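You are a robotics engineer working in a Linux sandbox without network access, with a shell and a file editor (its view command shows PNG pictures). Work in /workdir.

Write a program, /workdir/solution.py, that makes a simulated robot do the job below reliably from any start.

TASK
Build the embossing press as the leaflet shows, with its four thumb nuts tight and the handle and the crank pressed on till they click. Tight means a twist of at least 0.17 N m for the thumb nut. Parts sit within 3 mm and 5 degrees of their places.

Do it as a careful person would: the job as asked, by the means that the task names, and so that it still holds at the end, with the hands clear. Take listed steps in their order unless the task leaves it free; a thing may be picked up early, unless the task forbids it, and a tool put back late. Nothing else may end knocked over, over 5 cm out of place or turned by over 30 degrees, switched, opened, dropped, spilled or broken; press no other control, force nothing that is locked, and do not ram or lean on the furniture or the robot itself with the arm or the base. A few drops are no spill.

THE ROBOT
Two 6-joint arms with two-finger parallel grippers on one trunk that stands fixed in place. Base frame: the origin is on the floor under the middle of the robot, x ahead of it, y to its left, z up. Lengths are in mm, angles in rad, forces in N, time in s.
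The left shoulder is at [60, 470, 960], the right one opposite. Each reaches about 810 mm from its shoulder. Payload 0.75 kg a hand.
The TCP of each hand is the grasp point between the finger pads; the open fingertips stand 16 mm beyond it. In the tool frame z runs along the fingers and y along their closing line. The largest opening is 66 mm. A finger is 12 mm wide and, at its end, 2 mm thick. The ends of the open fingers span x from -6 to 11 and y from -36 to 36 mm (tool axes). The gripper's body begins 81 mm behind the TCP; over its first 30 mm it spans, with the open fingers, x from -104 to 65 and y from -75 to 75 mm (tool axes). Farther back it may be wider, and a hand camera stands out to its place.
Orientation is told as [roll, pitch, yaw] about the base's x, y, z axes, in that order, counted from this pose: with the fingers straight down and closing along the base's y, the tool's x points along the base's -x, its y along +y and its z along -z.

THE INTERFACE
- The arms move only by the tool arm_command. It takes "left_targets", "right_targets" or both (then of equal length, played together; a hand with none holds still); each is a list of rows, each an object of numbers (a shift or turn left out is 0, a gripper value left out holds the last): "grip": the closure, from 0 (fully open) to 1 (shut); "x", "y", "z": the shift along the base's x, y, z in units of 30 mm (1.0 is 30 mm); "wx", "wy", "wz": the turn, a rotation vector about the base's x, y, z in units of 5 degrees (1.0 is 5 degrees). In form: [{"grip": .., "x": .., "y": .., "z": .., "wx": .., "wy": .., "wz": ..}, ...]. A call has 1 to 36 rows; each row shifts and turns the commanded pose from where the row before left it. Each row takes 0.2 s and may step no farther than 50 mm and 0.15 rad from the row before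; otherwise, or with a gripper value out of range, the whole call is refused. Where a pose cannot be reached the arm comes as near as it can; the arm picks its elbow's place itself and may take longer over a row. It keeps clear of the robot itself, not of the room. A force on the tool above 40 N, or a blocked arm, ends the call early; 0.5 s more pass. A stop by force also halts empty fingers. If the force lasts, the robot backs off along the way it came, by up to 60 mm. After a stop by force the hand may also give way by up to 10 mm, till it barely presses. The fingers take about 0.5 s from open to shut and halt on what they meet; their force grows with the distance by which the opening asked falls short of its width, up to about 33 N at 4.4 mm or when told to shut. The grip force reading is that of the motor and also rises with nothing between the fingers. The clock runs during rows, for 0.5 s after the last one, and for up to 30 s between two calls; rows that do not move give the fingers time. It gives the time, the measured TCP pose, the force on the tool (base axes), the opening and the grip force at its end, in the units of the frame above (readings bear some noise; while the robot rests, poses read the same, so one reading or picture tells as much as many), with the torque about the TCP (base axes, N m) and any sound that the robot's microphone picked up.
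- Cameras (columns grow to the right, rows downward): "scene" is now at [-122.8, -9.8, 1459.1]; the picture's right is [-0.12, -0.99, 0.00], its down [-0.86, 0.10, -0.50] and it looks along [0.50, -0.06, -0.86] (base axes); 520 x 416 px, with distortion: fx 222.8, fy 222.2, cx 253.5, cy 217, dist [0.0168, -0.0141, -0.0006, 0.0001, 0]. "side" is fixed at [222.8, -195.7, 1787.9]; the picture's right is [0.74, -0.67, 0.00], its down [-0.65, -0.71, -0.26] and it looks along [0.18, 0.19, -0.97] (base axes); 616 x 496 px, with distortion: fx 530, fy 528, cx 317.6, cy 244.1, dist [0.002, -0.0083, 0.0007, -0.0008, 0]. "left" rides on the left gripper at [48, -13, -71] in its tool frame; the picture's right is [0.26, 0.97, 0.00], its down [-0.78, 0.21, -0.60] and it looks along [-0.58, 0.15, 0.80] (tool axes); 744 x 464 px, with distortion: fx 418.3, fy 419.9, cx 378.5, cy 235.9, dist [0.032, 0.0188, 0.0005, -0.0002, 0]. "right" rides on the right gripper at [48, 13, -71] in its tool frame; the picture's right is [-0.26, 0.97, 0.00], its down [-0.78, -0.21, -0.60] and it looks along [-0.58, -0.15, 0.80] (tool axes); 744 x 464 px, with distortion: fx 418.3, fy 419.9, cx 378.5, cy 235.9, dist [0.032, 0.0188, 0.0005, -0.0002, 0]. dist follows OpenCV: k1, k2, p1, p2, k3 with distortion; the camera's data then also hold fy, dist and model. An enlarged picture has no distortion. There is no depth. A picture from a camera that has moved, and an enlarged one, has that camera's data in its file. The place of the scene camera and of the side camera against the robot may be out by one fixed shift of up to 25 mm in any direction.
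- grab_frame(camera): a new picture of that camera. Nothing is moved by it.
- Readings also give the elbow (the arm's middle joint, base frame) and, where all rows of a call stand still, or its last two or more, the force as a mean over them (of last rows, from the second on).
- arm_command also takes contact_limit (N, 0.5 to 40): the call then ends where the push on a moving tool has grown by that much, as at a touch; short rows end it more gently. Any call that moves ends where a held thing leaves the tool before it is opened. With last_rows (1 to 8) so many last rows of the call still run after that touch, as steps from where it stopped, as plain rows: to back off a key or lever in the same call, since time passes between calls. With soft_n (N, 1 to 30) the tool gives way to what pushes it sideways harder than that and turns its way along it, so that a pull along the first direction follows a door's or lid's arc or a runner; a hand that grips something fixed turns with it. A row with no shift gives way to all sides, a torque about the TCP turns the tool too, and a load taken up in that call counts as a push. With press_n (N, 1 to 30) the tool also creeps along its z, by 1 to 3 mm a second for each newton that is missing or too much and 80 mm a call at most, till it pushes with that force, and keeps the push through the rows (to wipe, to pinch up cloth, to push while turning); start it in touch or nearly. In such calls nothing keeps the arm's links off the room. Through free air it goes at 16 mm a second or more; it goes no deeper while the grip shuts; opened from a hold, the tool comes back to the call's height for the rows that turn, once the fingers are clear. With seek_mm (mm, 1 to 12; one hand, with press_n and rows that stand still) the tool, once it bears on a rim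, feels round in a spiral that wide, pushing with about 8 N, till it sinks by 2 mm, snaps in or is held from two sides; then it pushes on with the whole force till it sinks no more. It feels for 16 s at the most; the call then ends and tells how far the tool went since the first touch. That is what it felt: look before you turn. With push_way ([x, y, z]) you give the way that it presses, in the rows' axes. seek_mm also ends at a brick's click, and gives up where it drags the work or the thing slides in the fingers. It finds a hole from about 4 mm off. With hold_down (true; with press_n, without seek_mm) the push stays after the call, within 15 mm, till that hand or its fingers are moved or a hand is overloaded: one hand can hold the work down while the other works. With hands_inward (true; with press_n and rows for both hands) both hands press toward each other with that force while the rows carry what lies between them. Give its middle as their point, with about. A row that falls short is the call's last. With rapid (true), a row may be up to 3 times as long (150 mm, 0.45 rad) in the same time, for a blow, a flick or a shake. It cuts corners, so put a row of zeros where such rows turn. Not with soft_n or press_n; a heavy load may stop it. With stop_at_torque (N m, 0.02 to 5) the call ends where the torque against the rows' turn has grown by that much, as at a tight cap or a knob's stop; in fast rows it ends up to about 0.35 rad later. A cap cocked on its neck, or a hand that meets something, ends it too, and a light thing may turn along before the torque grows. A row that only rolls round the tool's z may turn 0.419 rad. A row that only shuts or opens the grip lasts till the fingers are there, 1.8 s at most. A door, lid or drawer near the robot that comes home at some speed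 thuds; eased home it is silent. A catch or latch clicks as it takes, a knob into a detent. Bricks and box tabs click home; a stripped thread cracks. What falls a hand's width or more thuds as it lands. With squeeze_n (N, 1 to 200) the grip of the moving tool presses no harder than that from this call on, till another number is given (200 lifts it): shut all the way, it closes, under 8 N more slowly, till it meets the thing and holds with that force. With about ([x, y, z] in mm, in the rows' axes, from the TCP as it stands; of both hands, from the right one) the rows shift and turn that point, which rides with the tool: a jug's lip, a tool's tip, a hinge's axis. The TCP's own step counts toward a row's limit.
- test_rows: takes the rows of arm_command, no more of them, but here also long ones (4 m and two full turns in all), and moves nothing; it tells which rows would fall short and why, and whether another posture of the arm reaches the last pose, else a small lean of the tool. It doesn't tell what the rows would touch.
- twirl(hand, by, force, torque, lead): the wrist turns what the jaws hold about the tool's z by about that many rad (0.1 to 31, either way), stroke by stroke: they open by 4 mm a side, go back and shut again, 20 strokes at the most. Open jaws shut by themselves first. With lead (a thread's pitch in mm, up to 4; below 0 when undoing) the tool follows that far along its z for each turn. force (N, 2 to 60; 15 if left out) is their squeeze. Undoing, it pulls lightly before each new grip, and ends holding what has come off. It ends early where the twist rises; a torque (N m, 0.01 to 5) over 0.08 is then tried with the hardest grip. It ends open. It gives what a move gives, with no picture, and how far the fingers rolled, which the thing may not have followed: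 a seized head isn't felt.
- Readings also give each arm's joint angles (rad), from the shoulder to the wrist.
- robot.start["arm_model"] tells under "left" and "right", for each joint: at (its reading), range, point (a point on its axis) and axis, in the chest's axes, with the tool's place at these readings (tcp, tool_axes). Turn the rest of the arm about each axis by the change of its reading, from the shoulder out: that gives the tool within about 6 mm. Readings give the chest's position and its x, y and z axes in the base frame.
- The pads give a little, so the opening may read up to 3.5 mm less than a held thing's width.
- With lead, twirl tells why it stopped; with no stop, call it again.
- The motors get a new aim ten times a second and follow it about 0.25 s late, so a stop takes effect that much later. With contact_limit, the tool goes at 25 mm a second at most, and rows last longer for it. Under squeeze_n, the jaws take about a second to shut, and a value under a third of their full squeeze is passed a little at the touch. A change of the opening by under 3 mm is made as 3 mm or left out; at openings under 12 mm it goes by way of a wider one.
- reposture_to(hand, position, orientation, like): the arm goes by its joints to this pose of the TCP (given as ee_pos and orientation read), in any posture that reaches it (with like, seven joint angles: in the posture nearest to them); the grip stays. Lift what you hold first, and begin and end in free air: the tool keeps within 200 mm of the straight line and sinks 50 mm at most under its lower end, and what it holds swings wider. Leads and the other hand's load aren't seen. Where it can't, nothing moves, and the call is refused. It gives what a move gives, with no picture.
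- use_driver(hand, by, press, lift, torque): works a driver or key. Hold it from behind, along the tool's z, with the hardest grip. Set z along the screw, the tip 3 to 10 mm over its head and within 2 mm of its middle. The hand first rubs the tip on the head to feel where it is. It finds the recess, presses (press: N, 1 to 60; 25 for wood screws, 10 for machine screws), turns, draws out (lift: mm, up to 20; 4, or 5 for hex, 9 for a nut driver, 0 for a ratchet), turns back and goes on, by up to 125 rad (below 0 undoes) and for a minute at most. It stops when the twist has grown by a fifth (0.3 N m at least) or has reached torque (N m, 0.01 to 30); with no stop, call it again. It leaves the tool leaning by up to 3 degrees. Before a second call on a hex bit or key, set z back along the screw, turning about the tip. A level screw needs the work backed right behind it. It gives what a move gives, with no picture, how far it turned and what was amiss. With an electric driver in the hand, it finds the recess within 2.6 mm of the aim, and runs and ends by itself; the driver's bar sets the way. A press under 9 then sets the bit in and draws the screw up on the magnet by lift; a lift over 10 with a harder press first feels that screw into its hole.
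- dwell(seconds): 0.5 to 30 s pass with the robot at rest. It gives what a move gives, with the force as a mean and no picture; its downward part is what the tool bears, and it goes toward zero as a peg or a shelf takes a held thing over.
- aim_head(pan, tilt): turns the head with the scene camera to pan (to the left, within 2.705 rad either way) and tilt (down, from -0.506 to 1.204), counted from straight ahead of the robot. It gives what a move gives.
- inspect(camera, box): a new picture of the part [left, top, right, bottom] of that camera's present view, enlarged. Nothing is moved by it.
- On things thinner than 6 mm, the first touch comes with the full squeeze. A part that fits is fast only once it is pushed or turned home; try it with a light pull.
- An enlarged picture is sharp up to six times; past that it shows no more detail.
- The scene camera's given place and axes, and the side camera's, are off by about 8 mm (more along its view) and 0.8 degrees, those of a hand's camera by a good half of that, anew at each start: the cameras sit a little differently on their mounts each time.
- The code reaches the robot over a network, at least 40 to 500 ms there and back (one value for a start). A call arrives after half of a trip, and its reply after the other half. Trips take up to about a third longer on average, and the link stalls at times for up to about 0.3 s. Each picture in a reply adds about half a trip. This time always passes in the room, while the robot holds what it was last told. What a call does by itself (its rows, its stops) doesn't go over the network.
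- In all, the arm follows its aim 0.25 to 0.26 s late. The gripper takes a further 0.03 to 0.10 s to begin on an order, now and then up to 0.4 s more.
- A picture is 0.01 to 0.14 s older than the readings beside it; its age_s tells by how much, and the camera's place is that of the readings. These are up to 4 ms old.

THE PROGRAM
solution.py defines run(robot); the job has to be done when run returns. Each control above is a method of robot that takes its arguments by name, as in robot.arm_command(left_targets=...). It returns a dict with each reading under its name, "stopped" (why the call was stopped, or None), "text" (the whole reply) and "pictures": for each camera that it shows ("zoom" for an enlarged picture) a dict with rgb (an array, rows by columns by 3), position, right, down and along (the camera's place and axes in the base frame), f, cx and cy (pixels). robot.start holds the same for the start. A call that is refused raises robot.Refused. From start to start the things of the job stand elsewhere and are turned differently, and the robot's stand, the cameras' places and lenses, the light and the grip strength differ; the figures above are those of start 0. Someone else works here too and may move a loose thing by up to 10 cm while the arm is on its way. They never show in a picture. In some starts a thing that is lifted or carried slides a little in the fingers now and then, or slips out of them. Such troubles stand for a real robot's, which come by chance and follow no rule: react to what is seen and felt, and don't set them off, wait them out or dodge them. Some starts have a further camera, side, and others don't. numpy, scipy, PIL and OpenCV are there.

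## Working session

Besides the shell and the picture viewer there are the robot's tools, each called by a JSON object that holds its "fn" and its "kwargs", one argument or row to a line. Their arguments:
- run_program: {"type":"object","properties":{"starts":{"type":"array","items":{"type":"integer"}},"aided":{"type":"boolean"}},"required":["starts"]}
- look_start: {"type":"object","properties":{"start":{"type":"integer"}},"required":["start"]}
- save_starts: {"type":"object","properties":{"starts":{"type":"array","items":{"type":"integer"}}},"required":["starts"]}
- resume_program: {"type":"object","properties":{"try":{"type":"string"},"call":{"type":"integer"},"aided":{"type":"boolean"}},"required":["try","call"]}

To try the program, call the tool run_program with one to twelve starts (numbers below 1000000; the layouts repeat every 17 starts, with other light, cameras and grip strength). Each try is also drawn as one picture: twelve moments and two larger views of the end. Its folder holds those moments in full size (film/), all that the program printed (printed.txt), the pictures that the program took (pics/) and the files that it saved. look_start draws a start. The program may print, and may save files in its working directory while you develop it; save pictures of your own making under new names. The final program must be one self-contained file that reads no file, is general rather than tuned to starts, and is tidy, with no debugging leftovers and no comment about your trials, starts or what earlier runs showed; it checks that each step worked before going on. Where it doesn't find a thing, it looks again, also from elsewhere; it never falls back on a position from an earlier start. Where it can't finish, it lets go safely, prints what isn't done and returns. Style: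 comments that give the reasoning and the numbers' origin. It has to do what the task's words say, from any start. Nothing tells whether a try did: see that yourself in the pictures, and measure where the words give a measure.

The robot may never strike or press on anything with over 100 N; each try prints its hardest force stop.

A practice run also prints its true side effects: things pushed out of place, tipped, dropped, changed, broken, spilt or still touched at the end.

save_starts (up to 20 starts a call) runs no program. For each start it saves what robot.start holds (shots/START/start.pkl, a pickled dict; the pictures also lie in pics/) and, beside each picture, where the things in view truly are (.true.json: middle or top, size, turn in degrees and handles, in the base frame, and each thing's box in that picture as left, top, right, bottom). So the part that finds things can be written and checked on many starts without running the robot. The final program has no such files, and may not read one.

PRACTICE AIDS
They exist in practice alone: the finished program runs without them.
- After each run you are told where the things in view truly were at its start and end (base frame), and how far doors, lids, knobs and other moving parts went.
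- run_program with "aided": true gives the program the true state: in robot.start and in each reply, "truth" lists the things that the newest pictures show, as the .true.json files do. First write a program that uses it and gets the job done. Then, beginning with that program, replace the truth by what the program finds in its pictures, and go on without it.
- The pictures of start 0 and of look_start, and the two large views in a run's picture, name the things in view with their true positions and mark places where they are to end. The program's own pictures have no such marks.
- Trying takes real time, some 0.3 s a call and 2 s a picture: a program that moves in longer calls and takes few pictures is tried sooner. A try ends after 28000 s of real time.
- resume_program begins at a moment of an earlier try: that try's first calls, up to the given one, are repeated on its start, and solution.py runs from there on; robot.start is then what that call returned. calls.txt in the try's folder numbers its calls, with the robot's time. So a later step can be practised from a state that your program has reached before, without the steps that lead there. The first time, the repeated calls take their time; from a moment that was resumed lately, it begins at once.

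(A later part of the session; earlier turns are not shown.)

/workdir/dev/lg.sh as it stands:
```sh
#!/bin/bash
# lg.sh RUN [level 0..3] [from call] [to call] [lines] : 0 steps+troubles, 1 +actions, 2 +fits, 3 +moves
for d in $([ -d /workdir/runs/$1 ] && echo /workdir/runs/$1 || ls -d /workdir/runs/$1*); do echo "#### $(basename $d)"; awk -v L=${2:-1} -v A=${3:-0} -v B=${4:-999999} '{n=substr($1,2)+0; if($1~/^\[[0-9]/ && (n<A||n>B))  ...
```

{"fn": "run_program", "kwargs": {
  "starts": [17,18,19,20,21,22,23,28,30,31,32,33]
}}

```text
start 17: the program ran to its end; ended at 1921 s after 1180 calls; force stops 0; side effects: none; picture: runs/046_start17/film.png
truly, at the start (base frame, mm): press base middle [516.0, -57.0, 795.0], turned -13.0 degrees; side frame middle [603.0, 342.0, 782.0], turned -90.0 degrees; side frame middle [603.0, 284.0, 782.0], turned -90.0 degrees; bronze bearing block middle [533.0, 343.0, 760.0], turned -126.0 degrees; bronze bearing block middle [517.0, 281.0, 760.0], turned -90.0 degrees; bronze bearing block middle [517.0, 219.0, 760.0], turned -90.0 degrees; bronze bearing block middle [432.0, 60.0, 754.0], turned 80.0 degrees; pressure pad middle [451.0, 343.0, 751.0], turned -90.0 degrees; pressure pad middle [451.0, 281.0, 751.0], turned -90.0 degrees; plain steel roller middle [626.0, -335.0, 762.0], turned 0.0 degrees; ribbed brass roller middle [570.0, -326.0, 762.0], turned 0.0 degrees; feed plate middle [397.0, -268.0, 766.0], turned -90.0 degrees; feed plate middle [343.0, -406.0, 764.0], turned -4.0 degrees; gear guard middle [603.0, 220.0, 784.0], turned -90.0 degrees; top bridge middle [491.0, -330.0, 759.0], turned -90.0 degrees; thumb nut middle [389.0, 343.0, 753.0], turned -90.0 degrees
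truly, at the end (base frame, mm): press base middle [431.0, 17.0, 795.0], turned -113.0 degrees; side frame middle [452.0, 70.0, 792.0], turned -114.0 degrees; side frame middle [402.0, -53.0, 792.0], turned -113.0 degrees; bronze bearing block middle [532.0, 348.0, 760.0], turned -127.0 degrees; bronze bearing block middle [348.0, 92.0, 754.0], turned -140.0 degrees; bronze bearing block middle [401.0, -54.0, 776.0], turned -113.0 degrees; bronze bearing block middle [452.0, 69.0, 776.0], turned -113.0 degrees; pressure pad middle [450.0, 349.0, 751.0], turned -91.0 degrees; pressure pad middle [449.0, 287.0, 751.0], turned -91.0 degrees; plain steel roller middle [424.0, 1.0, 784.0], turned 157.0 degrees; ribbed brass roller middle [567.0, -327.0, 762.0], turned 0.0 degrees; feed plate middle [394.0, -268.0, 766.0], turned -90.0 degrees; feed plate middle [340.0, -406.0, 764.0], turned -4.0 degrees; gear guard middle [600.0, 223.0, 784.0], turned -91.0 degrees; top bridge middle [488.0, -330.0, 759.0], turned -90.0 degrees; thumb nut middle [388.0, 350.0, 753.0], turned -91.0 degrees
FAILED the brass roller with its blocks the block doesn't go in

start 18: the program ran to its end; ended at 3088 s after 2195 calls; force stops 0; side effects: none; picture: runs/046_start18/film.png
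truly, at the start (base frame, mm): press base middle [580.0, -70.0, 795.0], turned -90.0 degrees; side frame middle [659.0, 300.0, 782.0], turned -90.0 degrees; side frame middle [659.0, 242.0, 782.0], turned -90.0 degrees; bronze bearing block middle [594.0, 293.0, 760.0], turned -177.0 degrees; bronze bearing block middle [573.0, 240.0, 760.0], turned -90.0 degrees; bronze bearing block middle [572.0, 178.0, 760.0], turned -90.0 degrees; bronze bearing block middle [479.0, 35.0, 754.0], turned -134.0 degrees; pressure pad middle [526.0, 293.0, 751.0], turned -158.0 degrees; pressure pad middle [507.0, 240.0, 751.0], turned -90.0 degrees; plain steel roller middle [668.0, -393.0, 762.0], turned -5.0 degrees; ribbed brass roller middle [613.0, -379.0, 762.0], turned -5.0 degrees; feed plate middle [445.0, -307.0, 766.0], turned -95.0 degrees; feed plate middle [435.0, -430.0, 766.0], turned -95.0 degrees; gear guard middle [658.0, 177.0, 784.0], turned -90.0 degrees; top bridge middle [534.0, -376.0, 759.0], turned -95.0 degrees; thumb nut middle [445.0, 302.0, 753.0], turned -90.0 degrees
truly, at the end (base frame, mm): press base middle [473.0, -66.0, 795.0], turned -136.0 degrees; side frame middle [418.0, -118.0, 792.0], turned -136.0 degrees; side frame middle [514.0, -26.0, 792.0], turned -137.0 degrees; bronze bearing block middle [515.0, -25.0, 776.0], turned -137.0 degrees; bronze bearing block middle [417.0, -118.0, 804.0], turned -136.0 degrees; bronze bearing block middle [514.0, -25.0, 804.0], turned -137.0 degrees; bronze bearing block middle [417.0, -118.0, 776.0], turned -136.0 degrees; pressure pad middle [515.0, -26.0, 823.0], turned -137.0 degrees; pressure pad middle [418.0, -117.0, 823.0], turned -136.0 degrees; plain steel roller middle [463.0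, -74.0, 784.0], turned 133.0 degrees; ribbed brass roller middle [468.0, -68.0, 812.0], turned -46.0 degrees; feed plate middle [440.0, -43.0, 776.0], turned 44.0 degrees; feed plate middle [494.0, -100.0, 776.0], turned 44.0 degrees; gear guard middle [530.0, -12.0, 794.0], turned -136.0 degrees; top bridge middle [466.0, -73.0, 833.0], turned 44.0 degrees; thumb nut middle [496.0, -7.0, 844.0], turned -37.0 degrees
built

start 19: the program ran to its end; ended at 1687 s after 1140 calls; force stops 0; side effects: none; picture: runs/046_start19/film.png
truly, at the start (base frame, mm): press base middle [444.0, -69.0, 795.0], turned -177.0 degrees; side frame middle [553.0, 292.0, 782.0], turned -90.0 degrees; side frame middle [553.0, 234.0, 782.0], turned -90.0 degrees; bronze bearing block middle [467.0, 293.0, 760.0], turned -90.0 degrees; bronze bearing block middle [467.0, 231.0, 760.0], turned -90.0 degrees; bronze bearing block middle [450.0, 170.0, 760.0], turned -168.0 degrees; bronze bearing block middle [467.0, 107.0, 760.0], turned -90.0 degrees; pressure pad middle [401.0, 293.0, 751.0], turned -90.0 degrees; pressure pad middle [385.0, 204.0, 751.0], turned 163.0 degrees; plain steel roller middle [580.0, -401.0, 762.0], turned -1.0 degrees; ribbed brass roller middle [524.0, -391.0, 762.0], turned -1.0 degrees; feed plate middle [315.0, -305.0, 764.0], turned -132.0 degrees; feed plate middle [314.0, -453.0, 764.0], turned 33.0 degrees; gear guard middle [553.0, 170.0, 784.0], turned -90.0 degrees; top bridge middle [444.0, -393.0, 759.0], turned -91.0 degrees; thumb nut middle [339.0, 293.0, 753.0], turned -90.0 degrees
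truly, at the end (base frame, mm): press base middle [341.0, -8.0, 795.0], turned -108.0 degrees; side frame middle [359.0, 47.0, 792.0], turned -108.0 degrees; side frame middle [317.0, -80.0, 792.0], turned -108.0 degrees; bronze bearing block middle [470.0, 310.0, 760.0], turned -95.0 degrees; bronze bearing block middle [485.0, 107.0, 762.0], turned 2.0 degrees; bronze bearing block middle [359.0, 46.0, 776.0], turned -108.0 degrees; bronze bearing block middle [317.0, -80.0, 776.0], turned -108.0 degrees; pressure pad middle [404.0, 315.0, 751.0], turned -95.0 degrees; pressure pad middle [381.0, 228.0, 751.0], turned 159.0 degrees; plain steel roller middle [336.0, -24.0, 784.0], turned -19.0 degrees; ribbed brass roller middle [522.0, -391.0, 762.0], turned -1.0 degrees; feed plate middle [314.0, -305.0, 764.0], turned -131.0 degrees; feed plate middle [313.0, -454.0, 764.0], turned 34.0 degrees; gear guard middle [546.0, 180.0, 784.0], turned -95.0 degrees; top bridge middle [443.0, -394.0, 759.0], turned -91.0 degrees; thumb nut middle [343.0, 321.0, 753.0], turned -95.0 degrees
FAILED the brass roller with its blocks the block doesn't go in

start 20: the program ran to its end; ended at 2428 s after 1477 calls; force stops 0; side effects: none; picture: runs/046_start20/film.png
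truly, at the start (base frame, mm): press base middle [468.0, -57.0, 795.0], turned -83.0 degrees; side frame middle [547.0, 339.0, 782.0], turned -89.0 degrees; side frame middle [549.0, 281.0, 782.0], turned -89.0 degrees; bronze bearing block middle [461.0, 338.0, 760.0], turned -89.0 degrees; bronze bearing block middle [463.0, 276.0, 760.0], turned -89.0 degrees; bronze bearing block middle [473.0, 227.0, 760.0], turned 93.0 degrees; bronze bearing block middle [375.0, 86.0, 754.0], turned 44.0 degrees; pressure pad middle [395.0, 337.0, 751.0], turned -89.0 degrees; pressure pad middle [397.0, 275.0, 751.0], turned -89.0 degrees; plain steel roller middle [577.0, -330.0, 762.0], turned -1.0 degrees; ribbed brass roller middle [521.0, -319.0, 762.0], turned -1.0 degrees; feed plate middle [349.0, -257.0, 766.0], turned -91.0 degrees; feed plate middle [337.0, -453.0, 764.0], turned -57.0 degrees; gear guard middle [550.0, 216.0, 784.0], turned -89.0 degrees; top bridge middle [442.0, -322.0, 759.0], turned -91.0 degrees; thumb nut middle [333.0, 336.0, 753.0], turned -89.0 degrees
truly, at the end (base frame, mm): press base middle [359.0, -10.0, 795.0], turned -124.0 degrees; side frame middle [391.0, 38.0, 792.0], turned -124.0 degrees; side frame middle [316.0, -72.0, 792.0], turned 56.0 degrees; bronze bearing block middle [391.0, 38.0, 776.0], turned -124.0 degrees; bronze bearing block middle [317.0, -73.0, 776.0], turned 56.0 degrees; bronze bearing block middle [391.0, 38.0, 804.0], turned -124.0 degrees; bronze bearing block middle [316.0, -72.0, 804.0], turned 56.0 degrees; pressure pad middle [316.0, -72.0, 823.0], turned 56.0 degrees; pressure pad middle [391.0, 38.0, 823.0], turned -125.0 degrees; plain steel roller middle [351.0, -20.0, 784.0], turned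 -34.0 degrees; ribbed brass roller middle [355.0, -15.0, 812.0], turned -34.0 degrees; feed plate middle [321.0, 4.0, 776.0], turned -124.0 degrees; feed plate middle [386.0, -38.0, 776.0], turned -124.0 degrees; gear guard middle [402.0, 55.0, 794.0], turned -124.0 degrees; top bridge middle [354.0, -18.0, 833.0], turned 56.0 degrees; thumb nut middle [369.0, 52.0, 844.0], turned 142.0 degrees
built

start 21: the program ran to its end; ended at 3260 s after 2073 calls; force stops 0; side effects: none; picture: runs/046_start21/film.png
truly, at the start (base frame, mm): press base middle [475.0, -64.0, 795.0], turned -89.0 degrees; side frame middle [553.0, 292.0, 782.0], turned -90.0 degrees; side frame middle [553.0, 234.0, 782.0], turned -90.0 degrees; bronze bearing block middle [467.0, 293.0, 760.0], turned -90.0 degrees; bronze bearing block middle [449.0, 221.0, 760.0], turned -162.0 degrees; bronze bearing block middle [467.0, 169.0, 760.0], turned -90.0 degrees; bronze bearing block middle [372.0, 22.0, 754.0], turned 32.0 degrees; pressure pad middle [413.0, 291.0, 751.0], turned -36.0 degrees; pressure pad middle [391.0, 203.0, 751.0], turned -87.0 degrees; plain steel roller middle [576.0, -386.0, 762.0], turned 0.0 degrees; ribbed brass roller middle [520.0, -376.0, 762.0], turned 0.0 degrees; feed plate middle [302.0, -327.0, 764.0], turned -62.0 degrees; feed plate middle [328.0, -466.0, 766.0], turned -66.0 degrees; gear guard middle [553.0, 170.0, 784.0], turned -90.0 degrees; top bridge middle [441.0, -380.0, 759.0], turned -90.0 degrees; thumb nut middle [351.0, 294.0, 753.0], turned 28.0 degrees
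truly, at the end (base frame, mm): press base middle [369.0, -64.0, 795.0], turned -133.0 degrees; side frame middle [317.0, -118.0, 792.0], turned -134.0 degrees; side frame middle [408.0, -22.0, 792.0], turned -133.0 degrees; bronze bearing block middle [317.0, -119.0, 804.0], turned 46.0 degrees; bronze bearing block middle [408.0, -22.0, 776.0], turned -133.0 degrees; bronze bearing block middle [408.0, -22.0, 804.0], turned 46.0 degrees; bronze bearing block middle [317.0, -119.0, 776.0], turned 46.0 degrees; pressure pad middle [317.0, -118.0, 823.0], turned -134.0 degrees; pressure pad middle [408.0, -22.0, 823.0], turned -134.0 degrees; plain steel roller middle [360.0, -73.0, 784.0], turned -44.0 degrees; ribbed brass roller middle [366.0, -66.0, 812.0], turned -43.0 degrees; feed plate middle [391.0, -97.0, 776.0], turned -134.0 degrees; feed plate middle [334.0, -44.0, 776.0], turned 47.0 degrees; gear guard middle [422.0, -7.0, 794.0], turned -133.0 degrees; top bridge middle [363.0, -71.0, 833.0], turned 46.0 degrees; thumb nut middle [298.0, -101.0, 844.0], turned -133.0 degrees
FAILED the thumb nuts the nut doesn't go in

start 22: the program ran to its end; ended at 2304 s after 1467 calls; force stops 0; side effects: none; picture: runs/046_start22/film.png
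truly, at the start (base frame, mm): press base middle [394.0, -17.0, 795.0], turned -8.0 degrees; side frame middle [550.0, 349.0, 782.0], turned -91.0 degrees; side frame middle [549.0, 291.0, 782.0], turned -91.0 degrees; bronze bearing block middle [464.0, 352.0, 760.0], turned -91.0 degrees; bronze bearing block middle [462.0, 290.0, 760.0], turned -91.0 degrees; bronze bearing block middle [451.0, 225.0, 760.0], turned -146.0 degrees; bronze bearing block middle [465.0, 93.0, 754.0], turned -102.0 degrees; pressure pad middle [394.0, 343.0, 751.0], turned -162.0 degrees; pressure pad middle [397.0, 292.0, 751.0], turned -91.0 degrees; plain steel roller middle [579.0, -353.0, 762.0], turned -1.0 degrees; ribbed brass roller middle [523.0, -343.0, 762.0], turned -1.0 degrees; feed plate middle [350.0, -284.0, 766.0], turned -91.0 degrees; feed plate middle [308.0, -407.0, 764.0], turned 57.0 degrees; gear guard middle [547.0, 227.0, 784.0], turned -91.0 degrees; top bridge middle [443.0, -346.0, 759.0], turned -91.0 degrees; thumb nut middle [336.0, 355.0, 753.0], turned -91.0 degrees
truly, at the end (base frame, mm): press base middle [386.0, 12.0, 795.0], turned -115.0 degrees; side frame middle [410.0, 64.0, 792.0], turned -115.0 degrees; side frame middle [354.0, -57.0, 792.0], turned -115.0 degrees; bronze bearing block middle [410.0, 65.0, 804.0], turned -115.0 degrees; bronze bearing block middle [354.0, -57.0, 804.0], turned -115.0 degrees; bronze bearing block middle [354.0, -57.0, 776.0], turned 66.0 degrees; bronze bearing block middle [410.0, 64.0, 776.0], turned 65.0 degrees; pressure pad middle [410.0, 64.0, 823.0], turned -115.0 degrees; pressure pad middle [354.0, -57.0, 823.0], turned 65.0 degrees; plain steel roller middle [380.0, 0.0, 784.0], turned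 -25.0 degrees; ribbed brass roller middle [383.0, 7.0, 812.0], turned -25.0 degrees; feed plate middle [347.0, 19.0, 776.0], turned -114.0 degrees; feed plate middle [418.0, -13.0, 776.0], turned -115.0 degrees; gear guard middle [419.0, 83.0, 794.0], turned -115.0 degrees; top bridge middle [382.0, 4.0, 833.0], turned 66.0 degrees; thumb nut middle [331.0, -46.0, 844.0], turned -111.0 degrees
built

start 23: the program ran to its end; ended at 2550 s after 1711 calls; force stops 1, the hardest at 40 N; side effects: none; picture: runs/046_start23/film.png
truly, at the start (base frame, mm): press base middle [480.0, -58.0, 795.0], turned -125.0 degrees; side frame middle [602.0, 352.0, 782.0], turned -88.0 degrees; side frame middle [605.0, 294.0, 782.0], turned -88.0 degrees; bronze bearing block middle [516.0, 350.0, 760.0], turned -88.0 degrees; bronze bearing block middle [519.0, 288.0, 760.0], turned -88.0 degrees; bronze bearing block middle [516.0, 242.0, 760.0], turned -57.0 degrees; bronze bearing block middle [443.0, 97.0, 754.0], turned -55.0 degrees; pressure pad middle [451.0, 347.0, 751.0], turned -88.0 degrees; pressure pad middle [453.0, 285.0, 751.0], turned -88.0 degrees; plain steel roller middle [627.0, -332.0, 762.0], turned 3.0 degrees; ribbed brass roller middle [571.0, -326.0, 762.0], turned 3.0 degrees; feed plate middle [395.0, -277.0, 766.0], turned -87.0 degrees; feed plate middle [401.0, -401.0, 766.0], turned -87.0 degrees; gear guard middle [607.0, 230.0, 784.0], turned -88.0 degrees; top bridge middle [492.0, -334.0, 759.0], turned -87.0 degrees; thumb nut middle [389.0, 345.0, 753.0], turned -88.0 degrees
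truly, at the end (base frame, mm): press base middle [410.0, -7.0, 795.0], turned -137.0 degrees; side frame middle [452.0, 33.0, 792.0], turned -137.0 degrees; side frame middle [354.0, -58.0, 792.0], turned -137.0 degrees; bronze bearing block middle [452.0, 33.0, 804.0], turned -137.0 degrees; bronze bearing block middle [354.0, -58.0, 776.0], turned -137.0 degrees; bronze bearing block middle [452.0, 33.0, 776.0], turned -137.0 degrees; bronze bearing block middle [354.0, -58.0, 804.0], turned 43.0 degrees; pressure pad middle [452.0, 33.0, 823.0], turned -137.0 degrees; pressure pad middle [355.0, -57.0, 823.0], turned -137.0 degrees; plain steel roller middle [401.0, -15.0, 784.0], turned -47.0 degrees; ribbed brass roller middle [406.0, -9.0, 812.0], turned 133.0 degrees; feed plate middle [376.0, 15.0, 776.0], turned 43.0 degrees; feed plate middle [430.0, -42.0, 776.0], turned -137.0 degrees; gear guard middle [467.0, 47.0, 794.0], turned -137.0 degrees; top bridge middle [404.0, -13.0, 833.0], turned 43.0 degrees; thumb nut middle [434.0, 51.0, 844.0], turned 112.0 degrees
built

start 28: the program ran to its end; ended at 1332 s after 878 calls; force stops 0; side effects: none; picture: runs/046_start28/film.png
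truly, at the start (base frame, mm): press base middle [502.0, -18.0, 795.0], turned 122.0 degrees; side frame middle [653.0, 342.0, 782.0], turned -90.0 degrees; side frame middle [653.0, 284.0, 782.0], turned -90.0 degrees; bronze bearing block middle [567.0, 343.0, 760.0], turned -90.0 degrees; bronze bearing block middle [543.0, 283.0, 760.0], turned 2.0 degrees; bronze bearing block middle [567.0, 219.0, 760.0], turned -90.0 degrees; bronze bearing block middle [578.0, 166.0, 760.0], turned -57.0 degrees; pressure pad middle [501.0, 343.0, 751.0], turned -90.0 degrees; pressure pad middle [501.0, 281.0, 751.0], turned -90.0 degrees; plain steel roller middle [676.0, -335.0, 762.0], turned 0.0 degrees; ribbed brass roller middle [620.0, -326.0, 762.0], turned 0.0 degrees; feed plate middle [406.0, -273.0, 764.0], turned 28.0 degrees; feed plate middle [440.0, -475.0, 760.0], turned -4.0 degrees; gear guard middle [653.0, 220.0, 784.0], turned -90.0 degrees; top bridge middle [541.0, -330.0, 759.0], turned -90.0 degrees; thumb nut middle [439.0, 343.0, 753.0], turned -90.0 degrees
truly, at the end (base frame, mm): press base middle [464.0, -1.0, 795.0], turned -122.0 degrees; side frame middle [495.0, 48.0, 792.0], turned -122.0 degrees; side frame middle [425.0, -66.0, 792.0], turned -122.0 degrees; bronze bearing block middle [495.0, 47.0, 804.0], turned -122.0 degrees; bronze bearing block middle [496.0, 48.0, 776.0], turned 58.0 degrees; bronze bearing block middle [425.0, -66.0, 776.0], turned -122.0 degrees; bronze bearing block middle [425.0, -66.0, 804.0], turned -122.0 degrees; pressure pad middle [495.0, 48.0, 823.0], turned -122.0 degrees; pressure pad middle [425.0, -66.0, 823.0], turned -122.0 degrees; plain steel roller middle [457.0, -15.0, 784.0], turned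 148.0 degrees; ribbed brass roller middle [463.0, -7.0, 812.0], turned -32.0 degrees; feed plate middle [427.0, 12.0, 776.0], turned 58.0 degrees; feed plate middle [420.0, -545.0, 760.0], turned 5.0 degrees; gear guard middle [506.0, 66.0, 794.0], turned -122.0 degrees; top bridge middle [537.0, -330.0, 759.0], turned -90.0 degrees; thumb nut middle [442.0, 353.0, 753.0], turned -91.0 degrees
FAILED the guard and the feed plates there is no way to take the feed plate

start 30: the program ran to its end; ended at 1520 s after 1083 calls; force stops 0; side effects: none; picture: runs/046_start30/film.png
truly, at the start (base frame, mm): press base middle [391.0, -59.0, 795.0], turned -106.0 degrees; side frame middle [553.0, 292.0, 782.0], turned -90.0 degrees; side frame middle [553.0, 234.0, 782.0], turned -90.0 degrees; bronze bearing block middle [467.0, 293.0, 760.0], turned -90.0 degrees; bronze bearing block middle [465.0, 217.0, 760.0], turned -178.0 degrees; bronze bearing block middle [467.0, 169.0, 760.0], turned -90.0 degrees; bronze bearing block middle [467.0, 107.0, 760.0], turned -90.0 degrees; pressure pad middle [336.0, 268.0, 751.0], turned -126.0 degrees; pressure pad middle [391.0, 250.0, 751.0], turned 33.0 degrees; plain steel roller middle [575.0, -393.0, 762.0], turned -3.0 degrees; ribbed brass roller middle [520.0, -381.0, 762.0], turned -3.0 degrees; feed plate middle [300.0, -310.0, 764.0], turned -65.0 degrees; feed plate middle [336.0, -454.0, 766.0], turned 72.0 degrees; gear guard middle [553.0, 169.0, 784.0], turned -90.0 degrees; top bridge middle [441.0, -380.0, 759.0], turned -93.0 degrees; thumb nut middle [330.0, 211.0, 753.0], turned 148.0 degrees
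truly, at the end (base frame, mm): press base middle [317.0, 28.0, 795.0], turned -95.0 degrees; side frame middle [311.0, -48.0, 792.0], turned -95.0 degrees; side frame middle [322.0, 85.0, 792.0], turned -95.0 degrees; bronze bearing block middle [451.0, 2.0, 754.0], turned 20.0 degrees; bronze bearing block middle [322.0, 85.0, 776.0], turned -95.0 degrees; bronze bearing block middle [311.0, -48.0, 776.0], turned -95.0 degrees; bronze bearing block middle [486.0, 142.0, 760.0], turned -97.0 degrees; pressure pad middle [348.0, 319.0, 751.0], turned -134.0 degrees; pressure pad middle [400.0, 294.0, 751.0], turned 25.0 degrees; plain steel roller middle [316.0, 11.0, 784.0], turned -5.0 degrees; ribbed brass roller middle [519.0, -381.0, 762.0], turned -3.0 degrees; feed plate middle [299.0, -310.0, 764.0], turned -65.0 degrees; feed plate middle [335.0, -454.0, 766.0], turned 72.0 degrees; gear guard middle [549.0, 192.0, 784.0], turned -98.0 degrees; top bridge middle [440.0, -380.0, 759.0], turned -93.0 degrees; thumb nut middle [334.0, 264.0, 753.0], turned 139.0 degrees
FAILED the brass roller with its blocks the block doesn't go in

start 31: the program ran to its end; ended at 1288 s after 717 calls; force stops 0; side effects: none; picture: runs/046_start31/film.png
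truly, at the start (base frame, mm): press base middle [475.0, -28.0, 795.0], turned -89.0 degrees; side frame middle [553.0, 342.0, 782.0], turned -90.0 degrees; side frame middle [553.0, 284.0, 782.0], turned -90.0 degrees; bronze bearing block middle [471.0, 313.0, 760.0], turned 58.0 degrees; bronze bearing block middle [414.0, 239.0, 760.0], turned -89.0 degrees; bronze bearing block middle [467.0, 219.0, 760.0], turned -90.0 degrees; bronze bearing block middle [375.0, 28.0, 754.0], turned -143.0 degrees; pressure pad middle [401.0, 343.0, 751.0], turned -90.0 degrees; pressure pad middle [401.0, 281.0, 751.0], turned -90.0 degrees; plain steel roller middle [564.0, -333.0, 762.0], turned 1.0 degrees; ribbed brass roller middle [508.0, -324.0, 762.0], turned 1.0 degrees; feed plate middle [331.0, -247.0, 766.0], turned -118.0 degrees; feed plate middle [330.0, -455.0, 764.0], turned 119.0 degrees; gear guard middle [553.0, 220.0, 784.0], turned -90.0 degrees; top bridge middle [429.0, -329.0, 759.0], turned -89.0 degrees; thumb nut middle [339.0, 343.0, 753.0], turned -90.0 degrees
truly, at the end (base frame, mm): press base middle [362.0, -37.0, 795.0], turned -127.0 degrees; side frame middle [316.0, -97.0, 792.0], turned -127.0 degrees; side frame middle [396.0, 9.0, 792.0], turned 53.0 degrees; bronze bearing block middle [316.0, -98.0, 804.0], turned 53.0 degrees; bronze bearing block middle [316.0, -98.0, 776.0], turned -126.0 degrees; bronze bearing block middle [396.0, 9.0, 804.0], turned -127.0 degrees; bronze bearing block middle [396.0, 9.0, 776.0], turned -126.0 degrees; pressure pad middle [316.0, -98.0, 823.0], turned 53.0 degrees; pressure pad middle [396.0, 9.0, 823.0], turned -127.0 degrees; plain steel roller middle [353.0, -49.0, 784.0], turned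 -37.0 degrees; ribbed brass roller middle [358.0, -42.0, 812.0], turned -37.0 degrees; feed plate middle [283.0, -313.0, 773.0], turned -88.0 degrees; feed plate middle [321.0, -458.0, 764.0], turned 130.0 degrees; gear guard middle [409.0, 26.0, 794.0], turned -127.0 degrees; top bridge middle [404.0, -326.0, 759.0], turned -88.0 degrees; thumb nut middle [339.0, 343.0, 753.0], turned -90.0 degrees
FAILED the guard and the feed plates the fingers missed the feed plate

start 32: the program ran to its end; ended at 2807 s after 1800 calls; force stops 1, the hardest at 40 N; side effects: none; picture: runs/046_start32/film.png
truly, at the start (base frame, mm): press base middle [431.0, -12.0, 795.0], turned 76.0 degrees; side frame middle [545.0, 347.0, 782.0], turned -91.0 degrees; side frame middle [544.0, 289.0, 782.0], turned -91.0 degrees; bronze bearing block middle [459.0, 349.0, 760.0], turned -91.0 degrees; bronze bearing block middle [458.0, 287.0, 760.0], turned -91.0 degrees; bronze bearing block middle [457.0, 225.0, 760.0], turned -91.0 degrees; bronze bearing block middle [456.0, 163.0, 760.0], turned -91.0 degrees; pressure pad middle [393.0, 350.0, 751.0], turned -91.0 degrees; pressure pad middle [392.0, 288.0, 751.0], turned -91.0 degrees; plain steel roller middle [561.0, -305.0, 762.0], turned -1.0 degrees; ribbed brass roller middle [505.0, -294.0, 762.0], turned -1.0 degrees; feed plate middle [342.0, -301.0, 766.0], turned -89.0 degrees; feed plate middle [343.0, -424.0, 764.0], turned 17.0 degrees; gear guard middle [543.0, 225.0, 784.0], turned -91.0 degrees; top bridge middle [425.0, -296.0, 759.0], turned -91.0 degrees; thumb nut middle [331.0, 351.0, 753.0], turned -91.0 degrees
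truly, at the end (base frame, mm): press base middle [370.0, -5.0, 795.0], turned -130.0 degrees; side frame middle [322.0, -63.0, 792.0], turned 50.0 degrees; side frame middle [407.0, 40.0, 792.0], turned -130.0 degrees; bronze bearing block middle [407.0, 40.0, 804.0], turned -130.0 degrees; bronze bearing block middle [322.0, -63.0, 776.0], turned -130.0 degrees; bronze bearing block middle [322.0, -63.0, 804.0], turned 50.0 degrees; bronze bearing block middle [407.0, 40.0, 776.0], turned 50.0 degrees; pressure pad middle [322.0, -63.0, 823.0], turned 51.0 degrees; pressure pad middle [406.0, 40.0, 823.0], turned 50.0 degrees; plain steel roller middle [362.0, -14.0, 784.0], turned 140.0 degrees; ribbed brass roller middle [367.0, -7.0, 812.0], turned -39.0 degrees; feed plate middle [394.0, -37.0, 776.0], turned -130.0 degrees; feed plate middle [334.0, 13.0, 776.0], turned 50.0 degrees; gear guard middle [420.0, 55.0, 794.0], turned -130.0 degrees; top bridge middle [363.0, -12.0, 833.0], turned 50.0 degrees; thumb nut middle [302.0, -46.0, 844.0], turned 4.0 degrees
built

start 33: the program ran to its end; ended at 2411 s after 1468 calls; force stops 0; side effects: none; picture: runs/046_start33/film.png
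truly, at the start (base frame, mm): press base middle [433.0, -138.0, 795.0], turned 29.0 degrees; side frame middle [555.0, 242.0, 782.0], turned -89.0 degrees; side frame middle [556.0, 184.0, 782.0], turned -89.0 degrees; bronze bearing block middle [454.0, 245.0, 760.0], turned 39.0 degrees; bronze bearing block middle [470.0, 179.0, 760.0], turned -89.0 degrees; bronze bearing block middle [471.0, 117.0, 760.0], turned -89.0 degrees; bronze bearing block middle [473.0, 55.0, 760.0], turned -89.0 degrees; pressure pad middle [403.0, 239.0, 751.0], turned -89.0 degrees; pressure pad middle [404.0, 177.0, 751.0], turned -89.0 degrees; plain steel roller middle [575.0, -429.0, 762.0], turned -3.0 degrees; ribbed brass roller middle [520.0, -417.0, 762.0], turned -3.0 degrees; feed plate middle [313.0, -353.0, 764.0], turned 47.0 degrees; feed plate middle [335.0, -535.0, 764.0], turned -53.0 degrees; gear guard middle [557.0, 119.0, 784.0], turned -89.0 degrees; top bridge middle [440.0, -417.0, 759.0], turned -93.0 degrees; thumb nut middle [341.0, 238.0, 753.0], turned -89.0 degrees
truly, at the end (base frame, mm): press base middle [396.0, -123.0, 795.0], turned -127.0 degrees; side frame middle [351.0, -183.0, 792.0], turned -127.0 degrees; side frame middle [431.0, -77.0, 792.0], turned -127.0 degrees; bronze bearing block middle [351.0, -183.0, 804.0], turned 53.0 degrees; bronze bearing block middle [432.0, -77.0, 776.0], turned -127.0 degrees; bronze bearing block middle [351.0, -183.0, 776.0], turned -127.0 degrees; bronze bearing block middle [432.0, -77.0, 804.0], turned -127.0 degrees; pressure pad middle [351.0, -182.0, 823.0], turned -127.0 degrees; pressure pad middle [431.0, -77.0, 823.0], turned -127.0 degrees; plain steel roller middle [389.0, -133.0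, 784.0], turned -37.0 degrees; ribbed brass roller middle [394.0, -126.0, 812.0], turned -37.0 degrees; feed plate middle [359.0, -106.0, 776.0], turned 53.0 degrees; feed plate middle [422.0, -153.0, 776.0], turned -127.0 degrees; gear guard middle [443.0, -60.0, 794.0], turned -128.0 degrees; top bridge middle [391.0, -130.0, 833.0], turned 53.0 degrees; thumb nut middle [410.0, -61.0, 844.0], turned 15.0 degrees
built
```

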